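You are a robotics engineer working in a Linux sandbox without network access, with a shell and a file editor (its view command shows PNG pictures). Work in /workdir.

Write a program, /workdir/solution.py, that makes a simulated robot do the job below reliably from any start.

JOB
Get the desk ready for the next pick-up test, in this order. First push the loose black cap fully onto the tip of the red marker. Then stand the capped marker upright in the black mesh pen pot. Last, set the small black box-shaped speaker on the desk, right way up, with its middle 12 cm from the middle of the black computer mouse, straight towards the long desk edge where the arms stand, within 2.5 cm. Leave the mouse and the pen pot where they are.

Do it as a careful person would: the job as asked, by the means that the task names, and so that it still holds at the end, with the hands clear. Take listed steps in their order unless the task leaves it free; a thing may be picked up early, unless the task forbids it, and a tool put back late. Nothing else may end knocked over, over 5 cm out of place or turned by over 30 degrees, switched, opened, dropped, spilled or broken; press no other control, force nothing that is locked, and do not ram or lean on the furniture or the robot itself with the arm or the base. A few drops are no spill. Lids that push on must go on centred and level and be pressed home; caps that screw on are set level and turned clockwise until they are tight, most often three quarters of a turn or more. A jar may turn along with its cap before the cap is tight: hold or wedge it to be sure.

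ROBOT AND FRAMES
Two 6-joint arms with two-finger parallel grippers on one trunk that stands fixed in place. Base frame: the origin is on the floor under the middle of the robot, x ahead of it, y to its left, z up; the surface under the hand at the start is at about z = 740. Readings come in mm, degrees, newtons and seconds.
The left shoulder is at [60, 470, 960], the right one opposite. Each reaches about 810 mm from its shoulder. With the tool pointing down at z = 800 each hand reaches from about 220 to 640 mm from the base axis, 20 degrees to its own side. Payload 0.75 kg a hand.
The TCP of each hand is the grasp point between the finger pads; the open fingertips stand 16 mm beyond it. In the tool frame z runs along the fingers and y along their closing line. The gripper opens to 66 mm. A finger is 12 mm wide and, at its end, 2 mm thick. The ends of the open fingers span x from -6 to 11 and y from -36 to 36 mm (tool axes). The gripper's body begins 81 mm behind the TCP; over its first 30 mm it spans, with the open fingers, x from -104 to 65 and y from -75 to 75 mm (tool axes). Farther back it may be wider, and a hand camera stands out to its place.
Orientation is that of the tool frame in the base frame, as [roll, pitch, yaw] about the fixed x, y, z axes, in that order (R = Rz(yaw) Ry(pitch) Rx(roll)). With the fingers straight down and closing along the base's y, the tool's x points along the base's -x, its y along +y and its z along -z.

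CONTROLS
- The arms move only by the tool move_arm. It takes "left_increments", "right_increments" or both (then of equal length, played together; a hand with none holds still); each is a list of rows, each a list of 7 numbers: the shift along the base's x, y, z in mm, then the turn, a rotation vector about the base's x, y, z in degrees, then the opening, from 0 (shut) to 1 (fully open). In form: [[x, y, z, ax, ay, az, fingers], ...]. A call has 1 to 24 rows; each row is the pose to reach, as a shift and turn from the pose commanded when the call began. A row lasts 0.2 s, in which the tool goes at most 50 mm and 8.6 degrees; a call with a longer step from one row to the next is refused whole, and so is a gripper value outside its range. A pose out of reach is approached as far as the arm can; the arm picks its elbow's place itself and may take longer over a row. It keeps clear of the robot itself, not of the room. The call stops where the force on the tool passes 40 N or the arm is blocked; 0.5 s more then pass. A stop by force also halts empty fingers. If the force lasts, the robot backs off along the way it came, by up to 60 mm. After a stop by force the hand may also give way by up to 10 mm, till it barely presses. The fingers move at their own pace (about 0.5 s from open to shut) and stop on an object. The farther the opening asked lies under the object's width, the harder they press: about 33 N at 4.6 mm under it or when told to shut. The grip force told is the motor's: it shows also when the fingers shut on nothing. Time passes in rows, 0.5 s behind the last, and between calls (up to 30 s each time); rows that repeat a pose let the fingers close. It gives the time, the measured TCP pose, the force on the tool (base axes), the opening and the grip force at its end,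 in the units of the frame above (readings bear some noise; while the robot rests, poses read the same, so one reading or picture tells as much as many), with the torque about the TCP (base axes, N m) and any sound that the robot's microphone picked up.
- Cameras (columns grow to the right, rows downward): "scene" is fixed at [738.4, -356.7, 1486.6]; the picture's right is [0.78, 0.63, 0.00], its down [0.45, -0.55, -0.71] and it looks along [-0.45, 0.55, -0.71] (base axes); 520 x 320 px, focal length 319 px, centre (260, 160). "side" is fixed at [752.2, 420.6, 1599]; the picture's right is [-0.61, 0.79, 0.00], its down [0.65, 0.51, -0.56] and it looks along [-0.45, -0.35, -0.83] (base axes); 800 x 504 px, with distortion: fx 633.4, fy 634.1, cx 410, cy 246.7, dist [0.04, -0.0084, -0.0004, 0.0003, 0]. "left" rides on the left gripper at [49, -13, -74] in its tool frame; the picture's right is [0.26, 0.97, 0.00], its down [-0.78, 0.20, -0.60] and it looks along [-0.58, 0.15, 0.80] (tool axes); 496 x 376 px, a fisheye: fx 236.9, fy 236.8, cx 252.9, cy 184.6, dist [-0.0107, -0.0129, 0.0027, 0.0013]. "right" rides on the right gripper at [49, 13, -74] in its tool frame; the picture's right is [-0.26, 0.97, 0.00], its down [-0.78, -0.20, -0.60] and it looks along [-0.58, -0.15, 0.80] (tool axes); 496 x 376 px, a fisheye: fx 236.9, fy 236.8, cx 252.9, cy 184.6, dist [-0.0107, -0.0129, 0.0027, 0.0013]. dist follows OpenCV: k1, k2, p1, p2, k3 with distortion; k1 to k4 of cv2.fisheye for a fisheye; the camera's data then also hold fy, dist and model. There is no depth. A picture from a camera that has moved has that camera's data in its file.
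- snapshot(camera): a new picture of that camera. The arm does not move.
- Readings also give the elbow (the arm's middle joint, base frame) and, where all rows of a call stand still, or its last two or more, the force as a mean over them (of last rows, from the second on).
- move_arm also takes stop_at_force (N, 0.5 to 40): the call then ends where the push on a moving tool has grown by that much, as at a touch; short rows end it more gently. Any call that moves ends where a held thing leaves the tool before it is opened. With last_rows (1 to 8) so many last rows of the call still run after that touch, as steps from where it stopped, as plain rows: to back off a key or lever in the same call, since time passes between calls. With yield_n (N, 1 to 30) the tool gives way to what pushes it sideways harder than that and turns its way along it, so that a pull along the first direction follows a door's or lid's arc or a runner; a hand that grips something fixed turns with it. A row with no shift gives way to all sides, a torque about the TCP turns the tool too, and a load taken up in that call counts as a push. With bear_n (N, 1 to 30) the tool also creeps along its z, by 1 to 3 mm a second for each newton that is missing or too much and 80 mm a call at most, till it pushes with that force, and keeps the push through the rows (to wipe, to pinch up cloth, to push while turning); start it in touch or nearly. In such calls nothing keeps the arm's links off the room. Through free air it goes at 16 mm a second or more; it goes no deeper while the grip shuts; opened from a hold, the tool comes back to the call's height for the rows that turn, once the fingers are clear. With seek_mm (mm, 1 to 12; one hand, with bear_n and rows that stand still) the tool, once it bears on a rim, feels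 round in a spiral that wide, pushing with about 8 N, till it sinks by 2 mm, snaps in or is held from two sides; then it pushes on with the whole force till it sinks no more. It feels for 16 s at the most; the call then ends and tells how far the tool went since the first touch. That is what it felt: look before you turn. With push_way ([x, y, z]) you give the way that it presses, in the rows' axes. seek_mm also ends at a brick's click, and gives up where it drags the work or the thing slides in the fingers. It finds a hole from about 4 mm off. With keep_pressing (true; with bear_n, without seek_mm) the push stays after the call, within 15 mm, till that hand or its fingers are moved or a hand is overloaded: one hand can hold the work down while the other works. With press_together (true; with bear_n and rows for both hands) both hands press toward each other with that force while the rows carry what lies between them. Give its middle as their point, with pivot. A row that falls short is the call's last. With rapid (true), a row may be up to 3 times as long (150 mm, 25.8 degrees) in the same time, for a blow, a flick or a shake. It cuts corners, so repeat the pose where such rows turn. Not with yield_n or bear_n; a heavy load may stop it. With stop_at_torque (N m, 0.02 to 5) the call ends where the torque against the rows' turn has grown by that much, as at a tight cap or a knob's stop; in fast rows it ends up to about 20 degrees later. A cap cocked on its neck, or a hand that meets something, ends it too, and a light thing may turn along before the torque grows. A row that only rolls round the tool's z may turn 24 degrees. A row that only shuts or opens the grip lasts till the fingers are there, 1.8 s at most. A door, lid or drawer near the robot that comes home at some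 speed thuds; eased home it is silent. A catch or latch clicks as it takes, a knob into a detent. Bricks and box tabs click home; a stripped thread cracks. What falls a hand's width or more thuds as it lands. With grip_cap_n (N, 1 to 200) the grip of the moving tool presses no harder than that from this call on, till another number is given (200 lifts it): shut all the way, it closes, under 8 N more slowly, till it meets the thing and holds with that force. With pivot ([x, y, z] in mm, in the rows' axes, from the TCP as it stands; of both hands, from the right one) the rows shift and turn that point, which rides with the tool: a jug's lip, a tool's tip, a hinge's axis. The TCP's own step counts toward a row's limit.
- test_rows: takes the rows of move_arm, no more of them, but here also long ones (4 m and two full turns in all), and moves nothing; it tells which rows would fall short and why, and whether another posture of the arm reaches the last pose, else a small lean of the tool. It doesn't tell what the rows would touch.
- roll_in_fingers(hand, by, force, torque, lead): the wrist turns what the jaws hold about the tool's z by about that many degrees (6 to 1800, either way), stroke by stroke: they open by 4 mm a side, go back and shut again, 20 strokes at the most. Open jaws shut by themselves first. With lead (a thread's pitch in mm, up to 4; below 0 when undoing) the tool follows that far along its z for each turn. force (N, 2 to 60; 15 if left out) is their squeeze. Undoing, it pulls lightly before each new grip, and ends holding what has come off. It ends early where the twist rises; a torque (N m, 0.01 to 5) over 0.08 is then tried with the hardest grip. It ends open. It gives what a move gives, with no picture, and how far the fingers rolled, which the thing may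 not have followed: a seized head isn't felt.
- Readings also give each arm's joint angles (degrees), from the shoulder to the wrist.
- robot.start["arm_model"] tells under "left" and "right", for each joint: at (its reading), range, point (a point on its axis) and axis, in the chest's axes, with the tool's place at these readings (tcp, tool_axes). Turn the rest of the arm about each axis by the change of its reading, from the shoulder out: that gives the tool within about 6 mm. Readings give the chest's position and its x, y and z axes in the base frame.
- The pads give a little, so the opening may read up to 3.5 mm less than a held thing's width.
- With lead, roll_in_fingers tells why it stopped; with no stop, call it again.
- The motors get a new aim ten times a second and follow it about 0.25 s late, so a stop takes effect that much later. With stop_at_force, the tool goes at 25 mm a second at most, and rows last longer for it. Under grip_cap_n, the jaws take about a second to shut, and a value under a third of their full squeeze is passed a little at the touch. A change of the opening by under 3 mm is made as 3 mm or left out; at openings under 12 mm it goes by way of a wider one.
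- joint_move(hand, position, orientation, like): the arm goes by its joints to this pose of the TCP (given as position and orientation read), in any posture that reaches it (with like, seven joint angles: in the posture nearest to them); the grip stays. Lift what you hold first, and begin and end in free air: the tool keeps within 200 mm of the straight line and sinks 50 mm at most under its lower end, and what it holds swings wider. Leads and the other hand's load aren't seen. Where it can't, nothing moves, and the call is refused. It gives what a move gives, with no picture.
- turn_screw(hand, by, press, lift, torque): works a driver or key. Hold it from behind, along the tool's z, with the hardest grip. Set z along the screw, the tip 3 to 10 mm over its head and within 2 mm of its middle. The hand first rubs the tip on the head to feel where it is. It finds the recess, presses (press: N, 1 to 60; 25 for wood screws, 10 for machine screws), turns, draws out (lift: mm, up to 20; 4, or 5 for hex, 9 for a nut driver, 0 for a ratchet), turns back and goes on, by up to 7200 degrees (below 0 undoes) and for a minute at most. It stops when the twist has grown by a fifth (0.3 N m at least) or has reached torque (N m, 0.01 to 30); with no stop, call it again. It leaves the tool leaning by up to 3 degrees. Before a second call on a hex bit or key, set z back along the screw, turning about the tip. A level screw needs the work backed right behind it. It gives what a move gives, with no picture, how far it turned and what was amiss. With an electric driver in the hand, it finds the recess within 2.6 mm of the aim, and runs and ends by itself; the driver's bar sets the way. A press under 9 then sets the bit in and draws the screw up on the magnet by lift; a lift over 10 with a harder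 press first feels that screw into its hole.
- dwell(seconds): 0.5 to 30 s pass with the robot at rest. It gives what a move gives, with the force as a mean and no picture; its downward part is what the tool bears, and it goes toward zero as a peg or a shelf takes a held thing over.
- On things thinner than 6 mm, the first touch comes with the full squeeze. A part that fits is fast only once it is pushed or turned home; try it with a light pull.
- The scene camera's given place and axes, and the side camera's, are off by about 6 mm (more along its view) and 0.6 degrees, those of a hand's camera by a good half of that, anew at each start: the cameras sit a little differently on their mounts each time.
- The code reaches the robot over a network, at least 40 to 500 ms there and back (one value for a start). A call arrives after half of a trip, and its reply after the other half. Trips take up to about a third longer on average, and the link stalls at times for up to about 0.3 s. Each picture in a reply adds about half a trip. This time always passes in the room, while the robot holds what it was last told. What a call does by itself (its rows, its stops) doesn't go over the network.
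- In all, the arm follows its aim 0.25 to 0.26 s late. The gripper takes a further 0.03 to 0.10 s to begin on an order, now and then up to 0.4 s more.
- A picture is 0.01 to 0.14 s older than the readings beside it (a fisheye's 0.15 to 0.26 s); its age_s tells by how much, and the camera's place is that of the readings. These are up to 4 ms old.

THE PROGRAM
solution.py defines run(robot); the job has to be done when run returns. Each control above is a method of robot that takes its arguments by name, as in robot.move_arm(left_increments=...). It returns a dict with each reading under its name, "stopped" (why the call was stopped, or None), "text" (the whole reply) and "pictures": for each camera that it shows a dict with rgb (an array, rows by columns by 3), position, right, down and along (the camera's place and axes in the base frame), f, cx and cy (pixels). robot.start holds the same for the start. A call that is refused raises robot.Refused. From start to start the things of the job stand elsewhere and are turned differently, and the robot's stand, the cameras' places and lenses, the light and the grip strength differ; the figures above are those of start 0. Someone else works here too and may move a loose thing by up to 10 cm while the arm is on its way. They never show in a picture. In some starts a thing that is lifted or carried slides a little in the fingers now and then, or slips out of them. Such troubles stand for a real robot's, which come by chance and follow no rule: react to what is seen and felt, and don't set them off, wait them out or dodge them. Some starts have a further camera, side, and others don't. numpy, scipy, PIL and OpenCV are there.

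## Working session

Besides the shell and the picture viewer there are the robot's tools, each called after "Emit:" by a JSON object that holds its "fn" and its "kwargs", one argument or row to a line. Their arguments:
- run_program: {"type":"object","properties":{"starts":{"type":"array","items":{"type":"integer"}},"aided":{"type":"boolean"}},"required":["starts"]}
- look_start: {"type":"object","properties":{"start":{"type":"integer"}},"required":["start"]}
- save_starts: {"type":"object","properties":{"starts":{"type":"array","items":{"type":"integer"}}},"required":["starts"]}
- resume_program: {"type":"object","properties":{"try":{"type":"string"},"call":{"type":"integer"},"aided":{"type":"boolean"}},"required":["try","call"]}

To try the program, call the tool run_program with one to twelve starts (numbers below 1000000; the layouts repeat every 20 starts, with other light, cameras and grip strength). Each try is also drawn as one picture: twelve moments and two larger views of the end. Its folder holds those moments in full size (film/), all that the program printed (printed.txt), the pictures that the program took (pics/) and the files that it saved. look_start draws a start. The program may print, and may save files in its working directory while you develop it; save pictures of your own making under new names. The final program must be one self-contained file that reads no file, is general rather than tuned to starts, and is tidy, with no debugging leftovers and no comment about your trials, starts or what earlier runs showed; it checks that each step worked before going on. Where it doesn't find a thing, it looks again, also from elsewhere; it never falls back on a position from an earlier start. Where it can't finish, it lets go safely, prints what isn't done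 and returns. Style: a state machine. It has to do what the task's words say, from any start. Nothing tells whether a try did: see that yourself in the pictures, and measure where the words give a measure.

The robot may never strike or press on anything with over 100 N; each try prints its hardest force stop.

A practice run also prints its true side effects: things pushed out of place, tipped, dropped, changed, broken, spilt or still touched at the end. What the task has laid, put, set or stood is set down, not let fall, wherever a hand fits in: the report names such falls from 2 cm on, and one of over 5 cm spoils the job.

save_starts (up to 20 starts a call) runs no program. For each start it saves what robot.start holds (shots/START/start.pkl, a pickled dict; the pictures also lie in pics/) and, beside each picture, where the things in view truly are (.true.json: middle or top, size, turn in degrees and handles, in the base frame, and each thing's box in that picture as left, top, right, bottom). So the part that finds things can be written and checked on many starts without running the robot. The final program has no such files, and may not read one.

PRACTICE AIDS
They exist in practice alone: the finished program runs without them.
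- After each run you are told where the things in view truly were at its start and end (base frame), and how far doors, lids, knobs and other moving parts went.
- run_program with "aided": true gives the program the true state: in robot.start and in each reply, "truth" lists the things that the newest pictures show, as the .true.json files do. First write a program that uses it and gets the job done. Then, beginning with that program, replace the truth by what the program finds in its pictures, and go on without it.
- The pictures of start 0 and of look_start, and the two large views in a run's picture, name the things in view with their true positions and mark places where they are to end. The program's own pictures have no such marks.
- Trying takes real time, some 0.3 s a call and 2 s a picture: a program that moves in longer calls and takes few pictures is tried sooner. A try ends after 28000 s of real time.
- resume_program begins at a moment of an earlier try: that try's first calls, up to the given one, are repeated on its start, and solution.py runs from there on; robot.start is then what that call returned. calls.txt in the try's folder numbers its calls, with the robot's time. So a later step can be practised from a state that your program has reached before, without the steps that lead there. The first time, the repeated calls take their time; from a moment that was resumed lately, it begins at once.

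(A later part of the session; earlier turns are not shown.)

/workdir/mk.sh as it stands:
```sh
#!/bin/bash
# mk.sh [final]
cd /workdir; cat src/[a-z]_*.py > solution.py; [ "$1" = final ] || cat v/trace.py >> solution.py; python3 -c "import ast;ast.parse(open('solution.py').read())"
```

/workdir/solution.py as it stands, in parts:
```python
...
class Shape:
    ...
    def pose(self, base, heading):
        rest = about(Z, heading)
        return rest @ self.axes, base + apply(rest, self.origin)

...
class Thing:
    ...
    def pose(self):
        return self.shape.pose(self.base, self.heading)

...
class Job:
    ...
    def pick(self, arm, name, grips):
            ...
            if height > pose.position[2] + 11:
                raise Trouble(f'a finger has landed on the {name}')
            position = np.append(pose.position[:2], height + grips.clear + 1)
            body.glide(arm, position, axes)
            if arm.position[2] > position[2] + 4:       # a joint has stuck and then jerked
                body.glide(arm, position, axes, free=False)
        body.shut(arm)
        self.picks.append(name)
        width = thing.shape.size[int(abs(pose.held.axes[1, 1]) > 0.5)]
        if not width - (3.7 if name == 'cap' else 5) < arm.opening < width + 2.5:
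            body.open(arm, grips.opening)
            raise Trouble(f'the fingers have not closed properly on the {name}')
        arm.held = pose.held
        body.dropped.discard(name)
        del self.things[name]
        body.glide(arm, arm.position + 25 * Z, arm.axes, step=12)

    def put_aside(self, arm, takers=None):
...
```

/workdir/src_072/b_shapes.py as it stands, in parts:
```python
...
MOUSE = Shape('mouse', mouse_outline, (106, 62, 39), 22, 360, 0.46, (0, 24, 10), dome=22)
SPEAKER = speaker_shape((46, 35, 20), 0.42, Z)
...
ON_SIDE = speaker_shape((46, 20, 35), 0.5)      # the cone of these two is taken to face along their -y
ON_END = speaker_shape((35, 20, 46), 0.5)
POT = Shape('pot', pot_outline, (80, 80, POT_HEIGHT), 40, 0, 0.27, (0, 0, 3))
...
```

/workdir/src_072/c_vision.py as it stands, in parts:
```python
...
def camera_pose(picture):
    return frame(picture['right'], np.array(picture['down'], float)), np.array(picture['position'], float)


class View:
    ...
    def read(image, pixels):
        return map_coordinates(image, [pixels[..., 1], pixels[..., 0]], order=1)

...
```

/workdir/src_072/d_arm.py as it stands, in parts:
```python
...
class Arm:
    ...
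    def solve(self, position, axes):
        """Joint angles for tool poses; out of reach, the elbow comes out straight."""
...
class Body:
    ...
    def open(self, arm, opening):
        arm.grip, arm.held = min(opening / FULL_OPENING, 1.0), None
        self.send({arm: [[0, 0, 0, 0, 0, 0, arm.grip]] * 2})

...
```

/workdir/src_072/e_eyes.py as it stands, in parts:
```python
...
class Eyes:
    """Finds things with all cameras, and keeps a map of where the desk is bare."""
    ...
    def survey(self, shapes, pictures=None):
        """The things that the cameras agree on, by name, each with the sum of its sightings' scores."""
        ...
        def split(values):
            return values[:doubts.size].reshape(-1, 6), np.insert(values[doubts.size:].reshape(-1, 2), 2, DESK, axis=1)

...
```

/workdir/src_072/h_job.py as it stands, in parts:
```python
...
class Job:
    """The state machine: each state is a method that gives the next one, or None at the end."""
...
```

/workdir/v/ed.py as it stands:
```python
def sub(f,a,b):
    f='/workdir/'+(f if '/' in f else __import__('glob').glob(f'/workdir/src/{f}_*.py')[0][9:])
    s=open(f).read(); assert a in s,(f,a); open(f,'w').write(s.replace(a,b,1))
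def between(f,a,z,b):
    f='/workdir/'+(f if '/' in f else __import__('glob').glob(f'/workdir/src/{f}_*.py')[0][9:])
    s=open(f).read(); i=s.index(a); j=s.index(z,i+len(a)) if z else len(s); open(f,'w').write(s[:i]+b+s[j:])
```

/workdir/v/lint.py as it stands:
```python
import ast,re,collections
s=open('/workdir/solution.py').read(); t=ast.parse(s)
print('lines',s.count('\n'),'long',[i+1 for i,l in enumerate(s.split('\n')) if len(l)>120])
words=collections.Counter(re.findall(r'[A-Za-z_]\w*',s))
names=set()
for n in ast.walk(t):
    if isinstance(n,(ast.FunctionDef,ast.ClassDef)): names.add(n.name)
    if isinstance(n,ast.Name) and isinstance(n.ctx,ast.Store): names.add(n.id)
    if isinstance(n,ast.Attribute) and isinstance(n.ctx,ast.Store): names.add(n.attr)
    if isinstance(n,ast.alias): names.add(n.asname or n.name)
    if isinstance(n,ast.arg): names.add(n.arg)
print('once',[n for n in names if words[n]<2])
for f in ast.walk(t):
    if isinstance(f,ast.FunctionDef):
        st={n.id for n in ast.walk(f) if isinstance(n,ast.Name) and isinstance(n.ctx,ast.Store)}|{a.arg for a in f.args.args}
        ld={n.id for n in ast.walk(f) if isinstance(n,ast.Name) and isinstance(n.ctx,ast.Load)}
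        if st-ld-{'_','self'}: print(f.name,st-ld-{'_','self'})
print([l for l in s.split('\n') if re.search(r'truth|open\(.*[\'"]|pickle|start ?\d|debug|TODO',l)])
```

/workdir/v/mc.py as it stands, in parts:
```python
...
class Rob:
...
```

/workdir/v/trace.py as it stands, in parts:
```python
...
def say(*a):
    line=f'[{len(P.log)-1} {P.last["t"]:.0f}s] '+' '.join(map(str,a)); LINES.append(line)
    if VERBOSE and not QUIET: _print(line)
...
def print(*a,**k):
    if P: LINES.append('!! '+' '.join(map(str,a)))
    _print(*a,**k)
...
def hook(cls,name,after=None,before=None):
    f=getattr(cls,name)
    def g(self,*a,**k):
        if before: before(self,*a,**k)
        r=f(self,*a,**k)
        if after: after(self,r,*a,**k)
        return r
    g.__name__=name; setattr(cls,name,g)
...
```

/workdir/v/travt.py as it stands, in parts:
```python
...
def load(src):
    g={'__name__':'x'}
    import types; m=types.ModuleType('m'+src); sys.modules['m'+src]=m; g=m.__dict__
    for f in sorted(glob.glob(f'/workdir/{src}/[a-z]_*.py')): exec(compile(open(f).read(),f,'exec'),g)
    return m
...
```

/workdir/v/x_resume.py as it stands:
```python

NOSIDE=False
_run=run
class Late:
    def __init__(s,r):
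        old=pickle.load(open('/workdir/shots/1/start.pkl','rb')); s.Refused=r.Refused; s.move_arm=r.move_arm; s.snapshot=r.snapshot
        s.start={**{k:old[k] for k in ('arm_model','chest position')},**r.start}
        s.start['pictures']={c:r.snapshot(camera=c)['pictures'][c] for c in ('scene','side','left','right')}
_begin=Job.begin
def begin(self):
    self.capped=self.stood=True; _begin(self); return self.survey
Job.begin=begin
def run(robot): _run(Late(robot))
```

View /workdir/v/a.png

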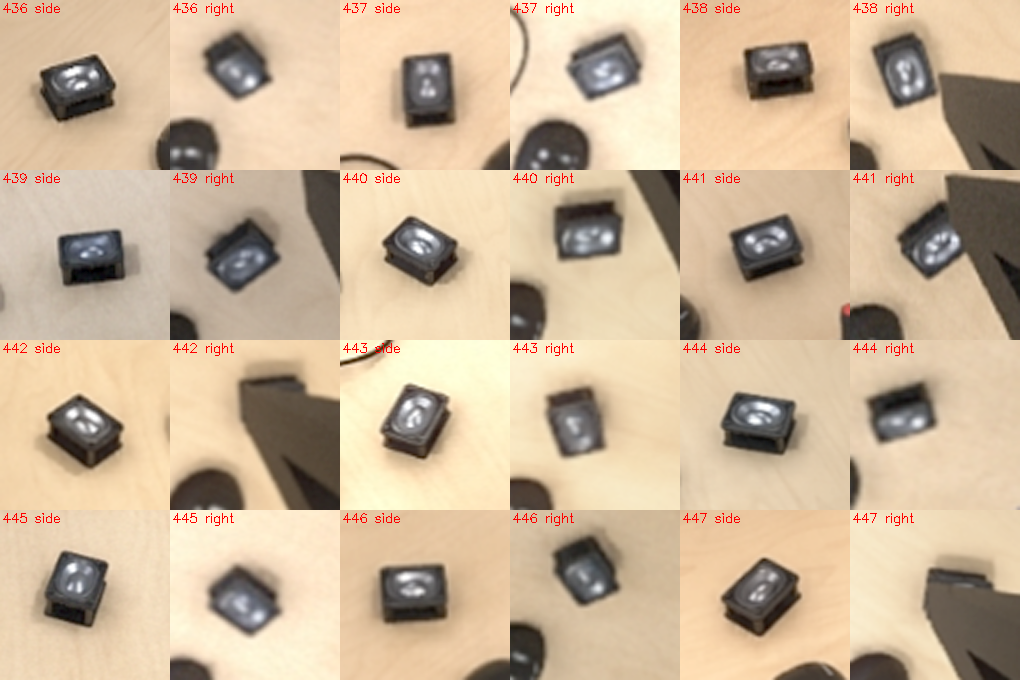

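View /workdir/runs/072_start439/film.png

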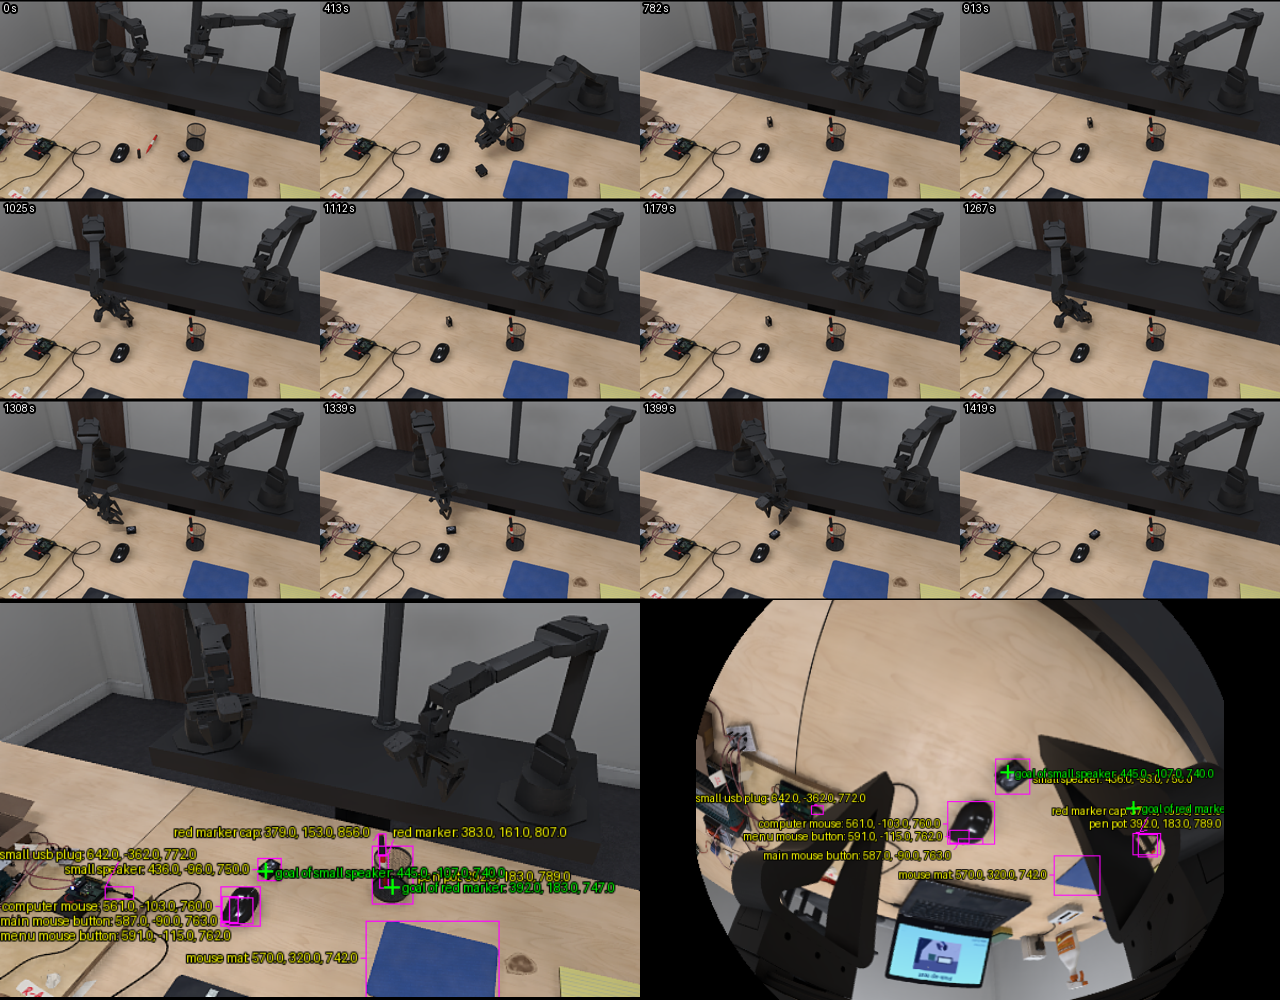

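```bash
cd /workdir && python3 - <<'E'
import json,glob,numpy as np,cv2
d='runs/072_start439/'
calls=[l.split() for l in open(d+'calls.txt')]
fs=sorted(glob.glob(d+'pics/*_right.json'),key=lambda f:int(f.split('/')[-1].split('_')[0]))
print(json.load(open(fs[-1])).keys())
out=[]
for f in fs:
    j=json.load(open(f)); n=int(f.split('/')[-1].split('_')[0])
    if n>330 and j['position'][2]<900: out.append(f"{n}:{np.round(j['position']).astype(int).tolist()}")
print(' '.join(out))
print(' '.join(f"{c[0]}@{float(c[1]):.0f}{c[3][0]}" for c in calls if 640<float(c[1])<860))
E
```

```text
dict_keys(['position', 'right', 'down', 'along', 'f', 'cx', 'cy', 'fy', 'dist', 'model', 'age_s'])
334:[400, -225, 805] 347:[389, -182, 796] 352:[326, -224, 813] 357:[326, -224, 813] 377:[463, -181, 826] 382:[430, -172, 808] 396:[390, -163, 796] 404:[357, -138, 886] 405:[357, -138, 886] 417:[354, -137, 864] 419:[354, -136, 883] 451:[424, -180, 892] 461:[392, -151, 894] 466:[392, -150, 895] 486:[430, -164, 891] 496:[400, -142, 897] 501:[399, -143, 899] 521:[419, -175, 892] 555:[419, -175, 892] 565:[392, -153, 898] 570:[392, -154, 900] 590:[419, -176, 890] 626:[421, -176, 890] 638:[388, -155, 899] 684:[423, -178, 893] 693:[392, -154, 876] 699:[448, -209, 807] 700:[448, -208, 807] 711:[449, -208, 793] 713:[448, -208, 808] 719:[471, -239, 854] 724:[473, -239, 857] 744:[426, -181, 880] 758:[426, -169, 850] 763:[384, -57, 849] 764:[384, -57, 849] 776:[393, -63, 836] 780:[392, -64, 852]
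330@648m 331@648s 332@648s 333@649s 334@649s 335@660s 336@660s 337@661s 338@661s 339@675m 340@675s 341@675s 342@676s 343@676s 344@688m 345@690m 346@690s 347@690s 348@691s 349@691s 350@698m 351@698s 352@699s 353@699s 354@700s 355@705m 356@707m 357@708m 358@709m 359@710m 360@711m 361@712m 362@714m 363@716m 364@717m 365@718s 366@718s 367@718s 368@718s 369@727m 370@732m 371@738m 372@740m 373@740s 374@740s 375@741s 376@741s 377@744s 378@746m 379@747m 380@748m 381@749m 382@750m 383@751m 384@752m 385@754m 386@755m 387@756m 388@758m 389@758s 390@760m 391@760s 392@762m 393@764m 394@764s 395@764s 396@764s 397@765s 398@772m 399@772s 400@772s 401@772s 402@773s 403@782m 404@782s 405@782s 406@783s 407@783s 408@795m 409@795s 410@796s 411@796s 412@796s 413@806m 414@806s 415@807s 416@807s 417@807s 418@813m 419@814m 420@815s 421@815s 422@815s 423@816s 424@821m 425@822m 426@824m 427@826m 428@828m 429@829m 430@830s 431@830s 432@830s 433@831s 434@837m 435@838s 436@838s 437@838s 438@839s 439@847m 440@848s 441@848s 442@848s 443@849s
```

```bash
cd /workdir && python3 - <<'E'
import cv2,numpy as np,glob
d='runs/072_start439/pics/'
names=[['377_right','382_right','396_right','451_right'],['461_right','496_right','565_right','638_right'],['684_right','693_right','700_right','711_right']]
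out=[]
for r in names:
    ims=[]
    for n in r:
        im=cv2.imread(d+n+'.png')[0:260, 110:400]; im=cv2.resize(im,(348,312)); im=np.uint8(255*(im/255.)**0.6); cv2.putText(im,n,(3,14),0,0.5,(0,255,0),1); ims.append(im)
    out.append(np.hstack(ims))
cv2.imwrite('v/a.png',np.vstack(out))
E
```

```text
(no output)
```

View /workdir/v/a.png

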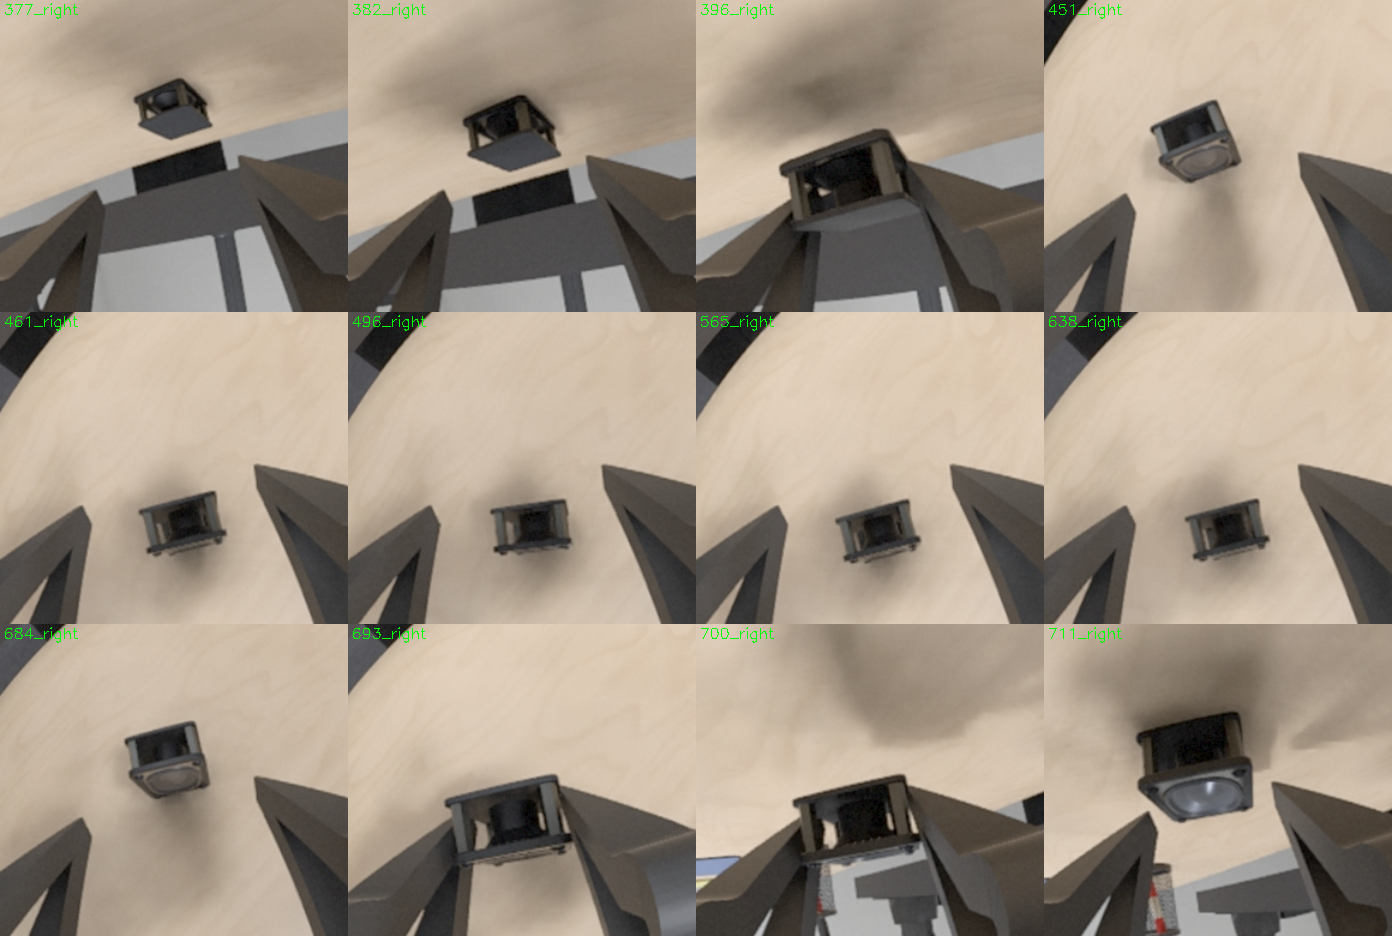

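```bash
cd /workdir && cat v/resee.py; cat src/c_vision.py | sed -n 1,210p
```

```text
# resee.py RUN layout upto : redo the surveys of a clean run from its pictures
exec(open('/workdir/v/mc.py').read().split("def one")[0])
np.set_printoptions(precision=0,suppress=True,linewidth=200)
d=glob.glob(f'/workdir/runs/{sys.argv[1]}')[0]; J=Job(Rob(int(sys.argv[2]))); E=J.eyes
def pic(f):
    p=json.load(open(f[:-4]+'.json')); p['rgb']=cv2.imread(f)[...,::-1].copy(); return p
fs=sorted(glob.glob(d+'/pics/*.png'),key=lambda f:int(f.split('/')[-1].split('_')[0])); name=lambda f:f.split('_')[-1][:-4]; num=lambda f:int(f.split('/')[-1].split('_')[0])
groups=[{name(f):f for f in fs[i:i+4]} for i in range(len(fs)) if [name(f) for f in fs[i:i+4]]==['scene','side','left','right']]
mount={a.name:a.camera for a in J.arms}
for g in groups:
    if num(g['scene'])>int(sys.argv[3]): break
    P={c:pic(f) for c,f in g.items()}
    for a in J.arms:
        ax,eye=camera_pose(P[a.name]); a.axes=ax@mount[a.name][0].T; a.position=eye-a.axes@mount[a.name][1]; a.joints=a.solve(a.position,a.axes)
    F=E.survey([MOUSE,POT,SPEAKER,MARKER,CAP]+[FALLEN_CAP]*(num(g["scene"]) in eval(sys.argv[4])),P)
    print(num(g['scene']),[a.position for a in J.arms],' | '.join(f'{n[:3]}{"F"*(t.shape is FALLEN_CAP)} {t.xy} {t.score:.2f}' for n,t in F.items() if n in('cap','marker')),flush=True)
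# ---------------------------------------------------------------- vision

def camera_pose(picture):
    return frame(picture['right'], np.array(picture['down'], float)), np.array(picture['position'], float)


class View:
    """One picture, as maps of what is black, what is red and what the robot does not hide.

    The camera may truly be turned about `pivot`; `skew` is the best guess of that turn.
    """

    def __init__(self, picture, axes, eye, pivot=None, skew=np.zeros(3), doubt=0.0):
        self.axes, self.eye = axes, eye
        self.focal = np.array([picture['f'], picture.get('fy', picture['f'])], float)
        self.centre = np.array([picture['cx'], picture['cy']], float)
        self.fisheye = picture.get('model') == 'fisheye'
        self.dist = np.array(picture.get('dist', np.zeros(5)), float)
        self.pivot = self.eye if pivot is None else pivot
        self.skew, self.doubt = skew, doubt
        rgb = cv2.GaussianBlur(np.asarray(picture['rgb'], np.float32), (0, 0), 0.6)
        red, green, blue = np.moveaxis(rgb, -1, 0)
        value = rgb.max(-1)
        redness = (red - np.maximum(green, blue)) / (red + green + 25)
        wood = (red > 1.12 * blue) & (redness < 0.22) & (value > 0.55 * np.percentile(value, 97))
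        bright, tint = (np.median(value[wood]), np.median(redness[wood])) if wood.sum() > 500 else (190.0, 0.08)
        self.light = value / bright
        self.maps = [np.clip((0.72 - self.light) / 0.42, 0, 1), np.clip((redness - tint - 0.07) / 0.28, 0, 1)]
        self.open = np.zeros(value.shape, np.float32)
        self.open[1:-1, 1:-1] = 1
        if self.fisheye:
            rows, columns = np.indices(value.shape)
            self.open[np.hypot(columns - self.centre[0], rows - self.centre[1]) > 1.03 * self.focal[0]] = 0

    def project(self, points):
        v = (points - self.eye) @ self.axes
        k = self.dist
        if self.fisheye:
            radius = np.hypot(v[..., 0], v[..., 1]) + 1e-9
            angle = np.arctan2(radius, v[..., 2])
            a = np.minimum(angle, 1.4) ** 2
            flat = v[..., :2] * (angle * (1 + a * (k[0] + a * (k[1] + a * (k[2] + a * k[3])))) / radius)[..., None]
        else:
            x, y = np.moveaxis(v[..., :2] / np.maximum(v[..., 2:], 1), -1, 0)
            r = np.minimum(x * x + y * y, 2)
            gain = 1 + r * (k[0] + r * (k[1] + r * k[4]))
            flat = np.stack([x * gain + 2 * k[2] * x * y + k[3] * (r + 2 * x * x),
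                             y * gain + k[2] * (r + 2 * y * y) + 2 * k[3] * x * y], -1)
        return flat * self.focal + self.centre

    def unskew(self, axes, origin, skew):
        """Where a true pose appears to be, if the camera is truly turned by `skew`."""
        back = turn(-skew)
        return back @ axes, self.pivot + apply(back, origin - self.pivot)

    def hide(self, centres, radii):
        """Mark what lies behind these spheres as not seen."""
        depths = (centres - self.eye) @ self.axes[:, 2]
        ranges = norm(centres - self.eye)
        for pixel, radius, depth, far in zip(self.project(centres), radii, depths, ranges):
            if depth > 0.3 * far and far > 1.5 * radius:
                size = self.focal[0] * radius / (far if self.fisheye else depth)
                cv2.circle(self.open, (int(pixel[0]), int(pixel[1])), int(size + 1.5), 0, -1)

    @staticmethod
    def read(image, pixels):
        return map_coordinates(image, [pixels[..., 1], pixels[..., 0]], order=1)

    def colour_at(self, colours, pixels):
        """Each outline point's own colour; the points run along the second last axis of `pixels`."""
        values = np.zeros(pixels.shape[:-1])
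        for colour in np.unique(colours):
            values[..., colours == colour] = self.read(self.maps[colour], pixels[..., colours == colour, :])
        return values

    def across(self, points, normals):
        """Pixels of outline points, the outward way in the picture, and the pixels per mm."""
        pixels = self.project(points)
        return pixels, unit(self.project(points + 0.1 * normals) - pixels), self.focal[0] / norm(points - self.eye)

    def match(self, points, normals, colours, band):
        """How well outlines part the colour within them from its lack without: 1 at best."""
        pixels, outward, scale = self.across(points, normals)
        step = outward * np.maximum(band * scale, 1.0)[..., None]
        inner, outer = pixels - 0.8 * step, pixels + 1.3 * step
        seen = self.read(self.open, inner) * self.read(self.open, outer)
        contrast = self.colour_at(colours, inner) - self.colour_at(colours, outer)
        return (seen * contrast).sum(-1) / np.maximum(seen.sum(-1), 0.7 * len(colours))

    def edges(self, points, normals, colours, reach):
        """For outline points: pixel, outward way, how far out the colour's edge lies, and its strength."""
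        pixels, outward, scale = self.across(points, normals)
        reach = max(2.0, reach * np.median(scale))
        steps = np.arange(-int(reach) - 3, int(reach) + 3.1, 0.5)
        lines = pixels + steps[:, None, None] * outward
        fall = -np.gradient(self.colour_at(colours, lines), axis=0) * (self.read(self.open, lines) > 0.9)
        smooth = cv2.GaussianBlur(fall, (1, 9), 0, sigmaY=1.5)
        best = np.argmax(smooth * np.exp(-0.7 * (steps[:, None] / reach) ** 2), axis=0)
        near = np.maximum(fall, 0) * (abs(steps[:, None] - steps[best]) < 2.1)
        strength = near.sum(0)
        offset = (near * steps[:, None]).sum(0) / (strength + 1e-9)
        usable = self.read(self.open, pixels) * self.read(self.open, pixels + offset[:, None] * outward)
        return pixels, outward, offset, np.clip((strength - 0.2) / 0.4, 0, 1) * (usable > 0.9)


def placed(view, outline, axes, origin):
    """An outline in the base frame; of many poses, the rim that the middle one shows is used for all."""
    middle = axes.size // 18
    points, normals, colours = outline((view.eye - origin.reshape(-1, 3)[middle]) @ axes.reshape(-1, 3, 3)[middle])
    return points @ inverse(axes) + origin[..., None, :], normals @ inverse(axes), colours


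@dataclass
class Sight:
    """An outline in a view, with the function that turns parameters into its axes and origin."""
    view: View
    outline: object
    pose: object

    def score(self, values, band=1.8):
        return self.view.match(*placed(self.view, self.outline, *self.pose(values)), band)


def search(sights, prior, spread, count=1200):
    """The parameters that fit best, of many drawn ever more narrowly from their covariance."""
    random, root = np.random.default_rng(0), np.linalg.cholesky(spread)
    best = np.zeros(len(prior))
    for width in (1.4, 0.7, 0.3):
        draws = best + width * random.normal(size=(count, len(prior)))
        draws[count // 2] = best
        scores = sum(sight.score(prior + draws @ root.T, 1.5 + width) for sight in sights)
        best = draws[np.argmax(scores - 0.002 * dot(draws, draws))]
    return prior + root @ best


def fit(sights, prior, spread, first=None, reaches=(6, 4, 3, 2, 1.5, 1.5)):
    """Adjust parameters till the outlines lie on the pictures' edges; gives them and their covariance."""
    count, extra = len(prior), len(sights)
    values = np.array(prior if first is None else first, float)
    stiffness = 4 * np.eye(count + extra)
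    stiffness[:count, :count] = np.linalg.inv(spread)
    nudges = 0.01 * np.vstack([np.zeros(count), np.eye(count)])
    for reach in reaches:
        parts = []
        for sight, blur in zip(sights, np.eye(extra)):
            points, normals, colours = placed(sight.view, sight.outline, *sight.pose(values + nudges))
            pixels, outward, offset, weight = sight.view.edges(points[0], normals[0], colours, reach)
            slopes = dot(sight.view.project(points[1:]) - pixels, outward).T / 0.01
            parts.append((np.hstack([slopes, np.tile(blur, (len(slopes), 1))]), offset, weight))
        slopes, offset, weight = joined(*parts)
        pull = stiffness @ np.append(prior - values, np.zeros(extra))
        step = np.zeros(count + extra)
        for softness in (2 * reach, reach, 0.7 * reach, 0.7 * reach):
            trust = 0.7 * weight / (1 + ((offset - slopes @ step) / softness) ** 2) ** 2
            normal = slopes.T @ (slopes * trust[:, None]) + stiffness
            step = np.linalg.solve(normal, slopes.T @ (trust * offset) + pull)
        values += step[:count]
    return values, np.linalg.inv(normal)[:count, :count]


def refine(view, thing, within=None):
    """Fit a thing's place, heading and height, and the camera's skew, to one view.

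    With `within`, the thing is known to be about that near to the given place, and is searched for there.
    """
    shape = thing.shape
    sight = Sight(view, shape.outline, lambda v: view.unskew(*shape.pose(v[..., :3], v[..., 3]), v[..., 4:]))
    doubt = np.array([within or 80, within or 80, 1.1 * view.doubt, 6 if within else 30, *[view.doubt] * 3]) + 0.01
    prior = np.r_[thing.xy, DESK, thing.heading, view.skew], np.diag(doubt ** 2)
    values, _ = fit([sight], *prior, search([sight], *prior) if within else None)
    return Thing(shape, values[:3], values[3] if shape.period else 0.0, float(sight.score(values)), values[4:])


def find(view, shape, taken, count=3):
    """The places where a shape fits one view best, the best first; a black one is not sought in `taken` pixels."""
    spots = grid(*[np.arange(low, high, 5) for low, high in WORK_AREA.T], [DESK])
    if shape.colour == BLACK:
        middles = view.unskew(np.eye(3), spots + shape.size[2] / 2 * Z, view.skew)[1]
        spots = spots[view.read(taken, view.project(middles)) < 0.5]
    tiles = (spots[:, :2] - WORK_AREA[0]) // 100 @ [1, 100]
    colour = view.maps[shape.colour] * view.open
    trials = []
    for heading in np.arange(0, shape.period or 1, 10 if shape.size[0] > 120 else 15):
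        probes = view.unskew(np.eye(3), spots + about(Z, heading) @ shape.probe, view.skew)[1]
        likely = view.read(colour, view.project(probes)) > 0.4
        for tile in np.unique(tiles[likely]):
            bases = spots[likely & (tiles == tile)]
            poses = view.unskew(*shape.pose(bases, np.full(len(bases), heading)), view.skew)
            points, normals, colours = placed(view, shape.outline, *poses)
            scores = view.match(points[:, ::2], normals[:, ::2], colours[::2], 3.5)
            trials += [Thing(shape, bases[k], heading, scores[k]) for k in np.argsort(-scores)[:3]]
    seeds = []
    for trial in best_first(trials):
        if trial.score > 0.15 and len(seeds) < count and not any(trial.near(seed, 20, 50) for seed in seeds):
            seeds.append(trial)
    found = best_first(refine(view, seed) for seed in seeds)
    if shape is MARKER:     # its label lies 9 mm behind its middle, and it looks much the same turned about that
        found += [refine(view, Thing(shape, thing.base - 18 * thing.pose()[0][:, 0], thing.heading + 180))
                  for thing in found[:1]]
    return best_first(found)


def best_first(things):
    return sorted(things, key=lambda thing: -thing.score)
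```

```bash
cd /workdir && cat > v/resee2.py <<'E'
# resee2.py RUN layout from upto : redo the speaker's surveys of a clean run from its pictures
exec(open('/workdir/v/mc.py').read().split("def one")[0])
np.set_printoptions(precision=0,suppress=True,linewidth=200)
d=glob.glob(f'/workdir/runs/{sys.argv[1]}')[0]; J=Job(Rob(int(sys.argv[2]))); E=J.eyes
def sname(s): return [k for k,v in globals().items() if v is s and k.isupper()][0]
def pic(f):
    p=json.load(open(f[:-4]+'.json')); p['rgb']=cv2.imread(f)[...,::-1].copy(); return p
fs=sorted(glob.glob(d+'/pics/*.png'),key=lambda f:int(f.split('/')[-1].split('_')[0])); name=lambda f:f.split('_')[-1][:-4]; num=lambda f:int(f.split('/')[-1].split('_')[0])
groups=[{name(f):f for f in fs[i:i+4]} for i in range(len(fs)) if [name(f) for f in fs[i:i+4]]==['scene','side','left','right']]
mount={a.name:a.camera for a in J.arms}
_adj=Eyes.adjust
def adj(s,v,g): s.grp={c:f'{sname(t.shape)} {t.score:.2f}' for c,t in g.get('speaker',(0,{}))[1].items()}; return _adj(s,v,g)
Eyes.adjust=adj
for g in groups:
    if not int(sys.argv[3])<=num(g['right'])<=int(sys.argv[4]): continue
    P={c:pic(f) for c,f in g.items()}
    for a in J.arms:
        ax,eye=camera_pose(P[a.name]); a.axes=ax@mount[a.name][0].T; a.position=eye-a.axes@mount[a.name][1]; a.joints=a.solve(a.position,a.axes)
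    F=E.survey([MOUSE,POT,SPEAKER,ON_SIDE,ON_END],P); t=F.get('speaker')
    print(num(g['right']),J.arms[1].position,t and f'{sname(t.shape)} {t.xy} h{t.heading:.0f} {t.score:.2f}',E.grp,flush=True)
E
OMP_NUM_THREADS=1 python3 v/resee2.py 072_start439 19 420 500 > /tmp/r1.txt & OMP_NUM_THREADS=1 python3 v/resee2.py 072_start439 19 636 694 > /tmp/r2.txt; wait; cat /tmp/r1.txt /tmp/r2.txt; python3 - <<'E'
calls=[l.split() for l in open('/workdir/runs/072_start439/calls.txt')]
print(' '.join(f"{c[0]}@{float(c[1]):.0f}{c[3][0]}" for c in calls if 1185<float(c[1])<1270))
E
```

```text
425 [ 349. -110.  842.] ON_END [ 376. -147.] h44 0.97 {'scene': 'ON_END 0.56', 'side': 'ON_END 0.69', 'right': 'ON_END 0.63'}
430 [ 349. -109.  845.] ON_END [ 373. -146.] h43 0.94 {'scene': 'ON_END 0.56', 'side': 'ON_END 0.66', 'right': 'ON_END 0.62'}
435 [ 328. -238. 1004.] ON_SIDE [ 382. -141.] h38 0.99 {'scene': 'ON_SIDE 0.67', 'side': 'ON_SIDE 0.63', 'right': 'ON_SIDE 0.60'}
440 [ 328. -239. 1005.] ON_SIDE [ 377. -151.] h38 1.00 {'scene': 'ON_SIDE 0.65', 'side': 'ON_SIDE 0.63', 'right': 'ON_SIDE 0.62'}
445 [ 431. -202.  837.] ON_END [ 376. -153.] h42 1.22 {'scene': 'ON_END 0.62', 'side': 'ON_END 0.64', 'right': 'ON_END 0.86'}
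451 [ 405. -182.  805.] ON_END [ 376. -153.] h41 1.15 {'scene': 'ON_END 0.61', 'side': 'ON_END 0.63', 'right': 'ON_END 0.81'}
461 [ 376. -155.  806.] ON_END [ 376. -152.] h43 0.48 {'side': 'ON_END 0.57', 'right': 'ON_END 0.52'}
466 [ 375. -155.  808.] ON_END [ 373. -151.] h43 0.50 {'side': 'ON_END 0.57', 'right': 'ON_END 0.53'}
471 [ 328. -238. 1001.] ON_SIDE [ 381. -142.] h53 1.02 {'scene': 'ON_SIDE 0.66', 'side': 'ON_SIDE 0.66', 'right': 'ON_SIDE 0.60'}
476 [ 326. -239. 1002.] ON_SIDE [ 386. -142.] h54 0.98 {'scene': 'ON_SIDE 0.63', 'side': 'ON_SIDE 0.65', 'right': 'ON_SIDE 0.60'}
481 [ 441. -184.  834.] ON_END [ 376. -153.] h47 1.12 {'scene': 'ON_END 0.63', 'side': 'ON_END 0.61', 'right': 'ON_END 0.78'}
486 [ 414. -173.  804.] ON_END [ 376. -153.] h45 0.97 {'scene': 'ON_END 0.55', 'side': 'ON_END 0.65', 'right': 'ON_END 0.68'}
496 [ 382. -150.  811.] ON_END [ 382. -149.] h38 0.51 {'side': 'ON_END 0.58', 'right': 'ON_END 0.53'}
638 [ 373. -160.  811.] ON_SIDE [ 372. -163.] h56 0.55 {'scene': 'ON_SIDE 0.52', 'side': 'ON_SIDE 0.63'}
643 [ 373. -161.  813.] ON_SIDE [ 362. -166.] h55 0.57 {'scene': 'ON_SIDE 0.52', 'side': 'ON_SIDE 0.65'}
648 [ 327. -238. 1002.] ON_END [ 371. -156.] h52 0.87 {'scene': 'ON_END 0.61', 'side': 'ON_END 0.62', 'right': 'ON_END 0.55'}
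653 [ 325. -239. 1002.] ON_END [ 371. -159.] h54 0.55 {'scene': 'ON_END 0.60', 'right': 'ON_END 0.54'}
658 [ 414. -326.  998.] ON_END [ 369. -163.] h54 0.74 {'scene': 'ON_END 0.63', 'right': 'ON_END 0.71'}
663 [ 415. -325.  998.] ON_END [ 368. -159.] h53 1.45 {'scene': 'ON_END 0.64', 'side': 'ON_END 0.62', 'left': 'ON_END 0.69', 'right': 'ON_END 0.70'}
668 [ 231. -357. 1004.] ON_END [ 370. -154.] h54 1.25 {'scene': 'ON_END 0.65', 'side': 'ON_END 0.59', 'left': 'ON_END 0.69', 'right': 'ON_END 0.53'}
673 [ 230. -357. 1003.] ON_SIDE [ 379. -154.] h45 0.98 {'scene': 'ON_SIDE 0.66', 'side': 'ON_SIDE 0.64', 'right': 'ON_SIDE 0.58'}
679 [ 436. -203.  836.] ON_END [ 375. -160.] h53 1.15 {'scene': 'ON_END 0.63', 'side': 'ON_END 0.56', 'right': 'ON_END 0.85'}
684 [ 407. -186.  806.] ON_END [ 375. -161.] h60 1.15 {'scene': 'ON_END 0.71', 'side': 'ON_END 0.59', 'right': 'ON_END 0.75'}
693 [ 377. -161.  789.] None {}
621@1193m 622@1193s 623@1194s 624@1194s 625@1194s 626@1202m 627@1202s 628@1202s 629@1203s 630@1203s 631@1215m 632@1215s 633@1216s 634@1216s 635@1216s 636@1224m 637@1225s 638@1225s 639@1225s 640@1226s 641@1236m 642@1237s 643@1237s 644@1238s 645@1238s 646@1247m 647@1248m 648@1249s 649@1249s 650@1249s 651@1250s 652@1254m 653@1255s 654@1255s 655@1255s 656@1256s 657@1261m 658@1262m 659@1263m 660@1266m 661@1267m 662@1267s 663@1268s 664@1268s 665@1268s
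```

```bash
cd /workdir && python3 - <<'E'
exec(open('/workdir/v/ed.py').read())
sub('h',"""        width = thing.shape.size[int(abs(pose.held.axes[1, 1]) > 0.5)]
""","""        held = pose.held
        if held.shape in (ON_SIDE, ON_END):     # the fingers tell these two apart better than the cameras do
            held = replace(held, shape=min(ON_SIDE, ON_END, key=lambda shape: abs(shape.size[0] - arm.opening)))
        width = held.shape.size[int(abs(held.axes[1, 1]) > 0.5)]
""")
sub('h',"""        arm.held = pose.held
        body.dropped""","""        arm.held = held
        body.dropped""")
E
./mk.sh final && python3 v/lint.py; diff keep_072.py solution.py; cp solution.py cand_073.py
./mk.sh && cat v/x_resume.py >> solution.py && cat >> solution.py <<'E'
_begin2=Job.begin
def begin(self):
    self.picks.append('speaker'); return _begin2(self)
Job.begin=begin
_on_desk=Job.on_desk
Job.on_desk=lambda self:[s for s in _on_desk(self) if s is not ON_END or len(self.picks)>1]
hook(Job,'pick',after=lambda s,r,a,n,g:say('   held as',sname(a.held.shape)))
E
python3 -c "import ast;ast.parse(open('/workdir/solution.py').read())"
```

```text
lines 1969 long []
once []
[]
1879c1879,1882
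<         width = thing.shape.size[int(abs(pose.held.axes[1, 1]) > 0.5)]
---
>         held = pose.held
>         if held.shape in (ON_SIDE, ON_END):     # the fingers tell these two apart better than the cameras do
>             held = replace(held, shape=min(ON_SIDE, ON_END, key=lambda shape: abs(shape.size[0] - arm.opening)))
>         width = held.shape.size[int(abs(held.axes[1, 1]) > 0.5)]
1883c1886
<         arm.held = pose.held
---
>         arm.held = held
```

Emit:
{"fn": "resume_program", "kwargs": {
  "try": "072_start439",
  "call": 403
}}

```text
start 439: the program ran to its end; ended at 991 s after 130 calls; force stops 0; side effects: none; picture: runs/073_start439/film.png
truly, at the start (base frame, mm): red marker middle [463.0, 0.0, 746.0], turned -90.0 degrees; pen pot middle [392.0, 183.0, 789.0], turned -180.0 degrees; small speaker middle [483.0, 158.0, 750.0], turned -125.0 degrees; desk top [645.0, -350.0, 740.0], turned -90.0 degrees; computer mouse middle [561.0, -103.0, 760.0], turned -89.0 degrees; red marker cap middle [550.0, -20.0, 765.0], turned -90.0 degrees; main mouse button middle [587.0, -90.0, 763.0], turned to -0.0 degrees (shut 0.0, open 2.0); menu mouse button middle [591.0, -115.0, 762.0], turned to -0.0 degrees (shut 0.0, open 2.0); scroll wheel middle [592.0, -102.0, 761.0], turned to -0.0 degrees (shut 0.0, open 360.0); mouse mat middle [570.0, 320.0, 742.0], turned -87.0 degrees
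truly, at the end (base frame, mm): red marker middle [383.0, 161.0, 807.0], turned -115.0 degrees; pen pot middle [392.0, 183.0, 789.0], turned -180.0 degrees; small speaker middle [435.0, -101.0, 750.0], turned -17.0 degrees; desk top [645.0, -350.0, 740.0], turned -90.0 degrees; computer mouse middle [561.0, -103.0, 760.0], turned -89.0 degrees; red marker cap middle [379.0, 153.0, 856.0], turned -133.0 degrees; mouse mat middle [570.0, 320.0, 742.0], turned -87.0 degrees; menu mouse button middle [591.0, -115.0, 762.0], turned to -0.0 degrees (shut 0.0, open 2.0); scroll wheel middle [592.0, -102.0, 761.0], turned to -0.0 degrees (shut 0.0, open 360.0); main mouse button middle [587.0, -90.0, 763.0], turned to -0.0 degrees (shut 0.0, open 2.0); small usb plug middle [642.0, -362.0, 772.0], turned -2.0 degrees
truly, parts that move: main mouse button turns from 0 (shut) to 2 (open) degrees: -0 at the start, -0 to -0 on the way, -0 at the end; menu mouse button turns from 0 (shut) to 2 (open) degrees: -0 at the start, -0 to -0 on the way, -0 at the end; scroll wheel turns from 0 (shut) to 360 (open) degrees: -0 at the start, -0 to -0 on the way, -0 at the end; space key slides from 0 (shut) to 2 (open) mm: -0 at the start, -0 to -0 on the way, -0 at the end; second shift key slides from 0 (shut) to 2 (open) mm: -0 at the start, -0 to -0 on the way, -0 at the end; enter key slides from 0 (shut) to 2 (open) mm: -0 at the start, -0 to -0 on the way, -0 at the end; second charger bay slides from 0 (shut) to 0 (open) mm: -0 at the start, -0 to -0 on the way, -0 at the end; board power socket slides from 0 (shut) to 0 (open) mm: 0 at the start, 0 to 0 on the way, 0 at the end
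The desk is ready.
127 calls, picks ['speaker', 'speaker', 'speaker'] pecks 0
```

```bash
cd /workdir && cp cand_073.py solution.py && cut -c1-170 runs/073_start439/trace.txt | grep -v "seen"; cat v/ends2.py | head -12
```

```text
[0 782s] == survey
[4 782s]    red_in True
[4 782s] == turn_speaker
[4 782s] == take speaker right 2.8 (42,) []
[14 813s]    close spe [ 376. -144.] h40 s0.36 z0 skew [ 0.4 -0.8  0.5]
[19 821s]    close spe [ 370. -149.] h41 s0.47 z0 skew [ 0.8 -1.  -1.3]
[22 832s]    shut right 33.3 32.8
[23 833s]    held as ON_END
[23 833s] == pass_on
[34 844s]    in_fingers [(0.7, array([-5.2,  0.1,  8.3,  3.9,  0. ])), (0.66, array([-5.6,  0. ,  9.1,  6.2,  0.5]))]
[39 855s]    touch 5.9 [-14.1, -9.1, 11.6]
[43 859s]    in_fingers [(0.05, array([ 4. ,  4.5, -0.6,  1.9, -1.4])), (0.48, array([ 11.6,  -1.8, -18.8,  -5.5,  -2.9]))]
[45 862s]    in_fingers [(-0.04, array([ 6. , -0.1, -1.1,  2.6, -0.1])), (0.53, array([  9.3,  -1.2, -35. ,  -5.4,  -2.9]))]
[47 866s] == survey
[61 886s]    red_in True
[61 886s] == take speaker right 0.1 (-10,) []
[71 910s]    close spe [ 414. -120.] h-61 s0.85 z-1 skew [ 2.1  0.6 -0.5]
[76 917s]    close spe [ 413. -119.] h-62 s0.83 z-1 skew [ 3.1  2.3 -0.4]
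[83 932s]    touch -0.8 [-15.4, -16.0, 12.8]
[85 935s]    shut right 31.8 33.1
[86 937s]    held as SPEAKER
[86 937s] == place_speaker
[96 947s]    in_fingers [(0.76, array([ 4. ,  0.2, -0.7,  2.8,  0.6])), (0.77, array([ 4. ,  0.2, -0.8,  3.3,  0.9]))]
[103 960s]    touch 0.5 [9.5, 10.6, 11.4]
[108 965s]    in_fingers [(0.41, array([ 7.1, -6.2, -0.4, -1.5,  1.1])), (0.84, array([  2.7,   0.3, -16.6,  -4. ,   0.1]))]
[110 966s]    in_fingers [(0.29, array([10.8,  0.3, -0.2, -0.2,  0.2])), (0.88, array([  2.9,  -0.6, -34.6,  -2.2,   0.4]))]
[112 970s] == survey
[126 989s]    red_in True
!! The desk is ready.
!! 127 calls, picks ['speaker', 'speaker', 'speaker'] pecks 0
import glob,json,sys,re
for f in sorted(glob.glob('/workdir/src/[a-c]_*.py')): exec(compile(open(f).read(),f,'exec'))
RUN=sys.argv[1]; END=eval(sys.argv[2])
tiles=[]
for s,xy in END.items():
    d=glob.glob(f'/workdir/runs/{RUN}_start{s}')[0]; row=[]
    for cam in ('side','right','left','scene'):
        fs=sorted(glob.glob(f'{d}/pics/*_{cam}.png'),key=lambda f:int(f.split('/')[-1].split('_')[0]))
        if not fs or len(row)==2: continue
        p=json.load(open(fs[-1][:-4]+'.json')); im=cv2.imread(fs[-1]); p['rgb']=im[...,::-1]
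        v=View(p,*camera_pose(p)); c=np.array([*xy,750.]); px=v.project(c); r=int(v.focal[0]*62/norm(c-v.eye))
        t=cv2.getRectSubPix(im,(2*r,2*r),tuple(map(float,px))); t=cv2.resize(t,(170,170),interpolation=cv2.INTER_CUBIC)
```

```bash
cd /workdir && ./mk.sh final && cmp solution.py cand_073.py && python3 v/lint.py
```

```text
lines 1969 long []
once []
[]
```

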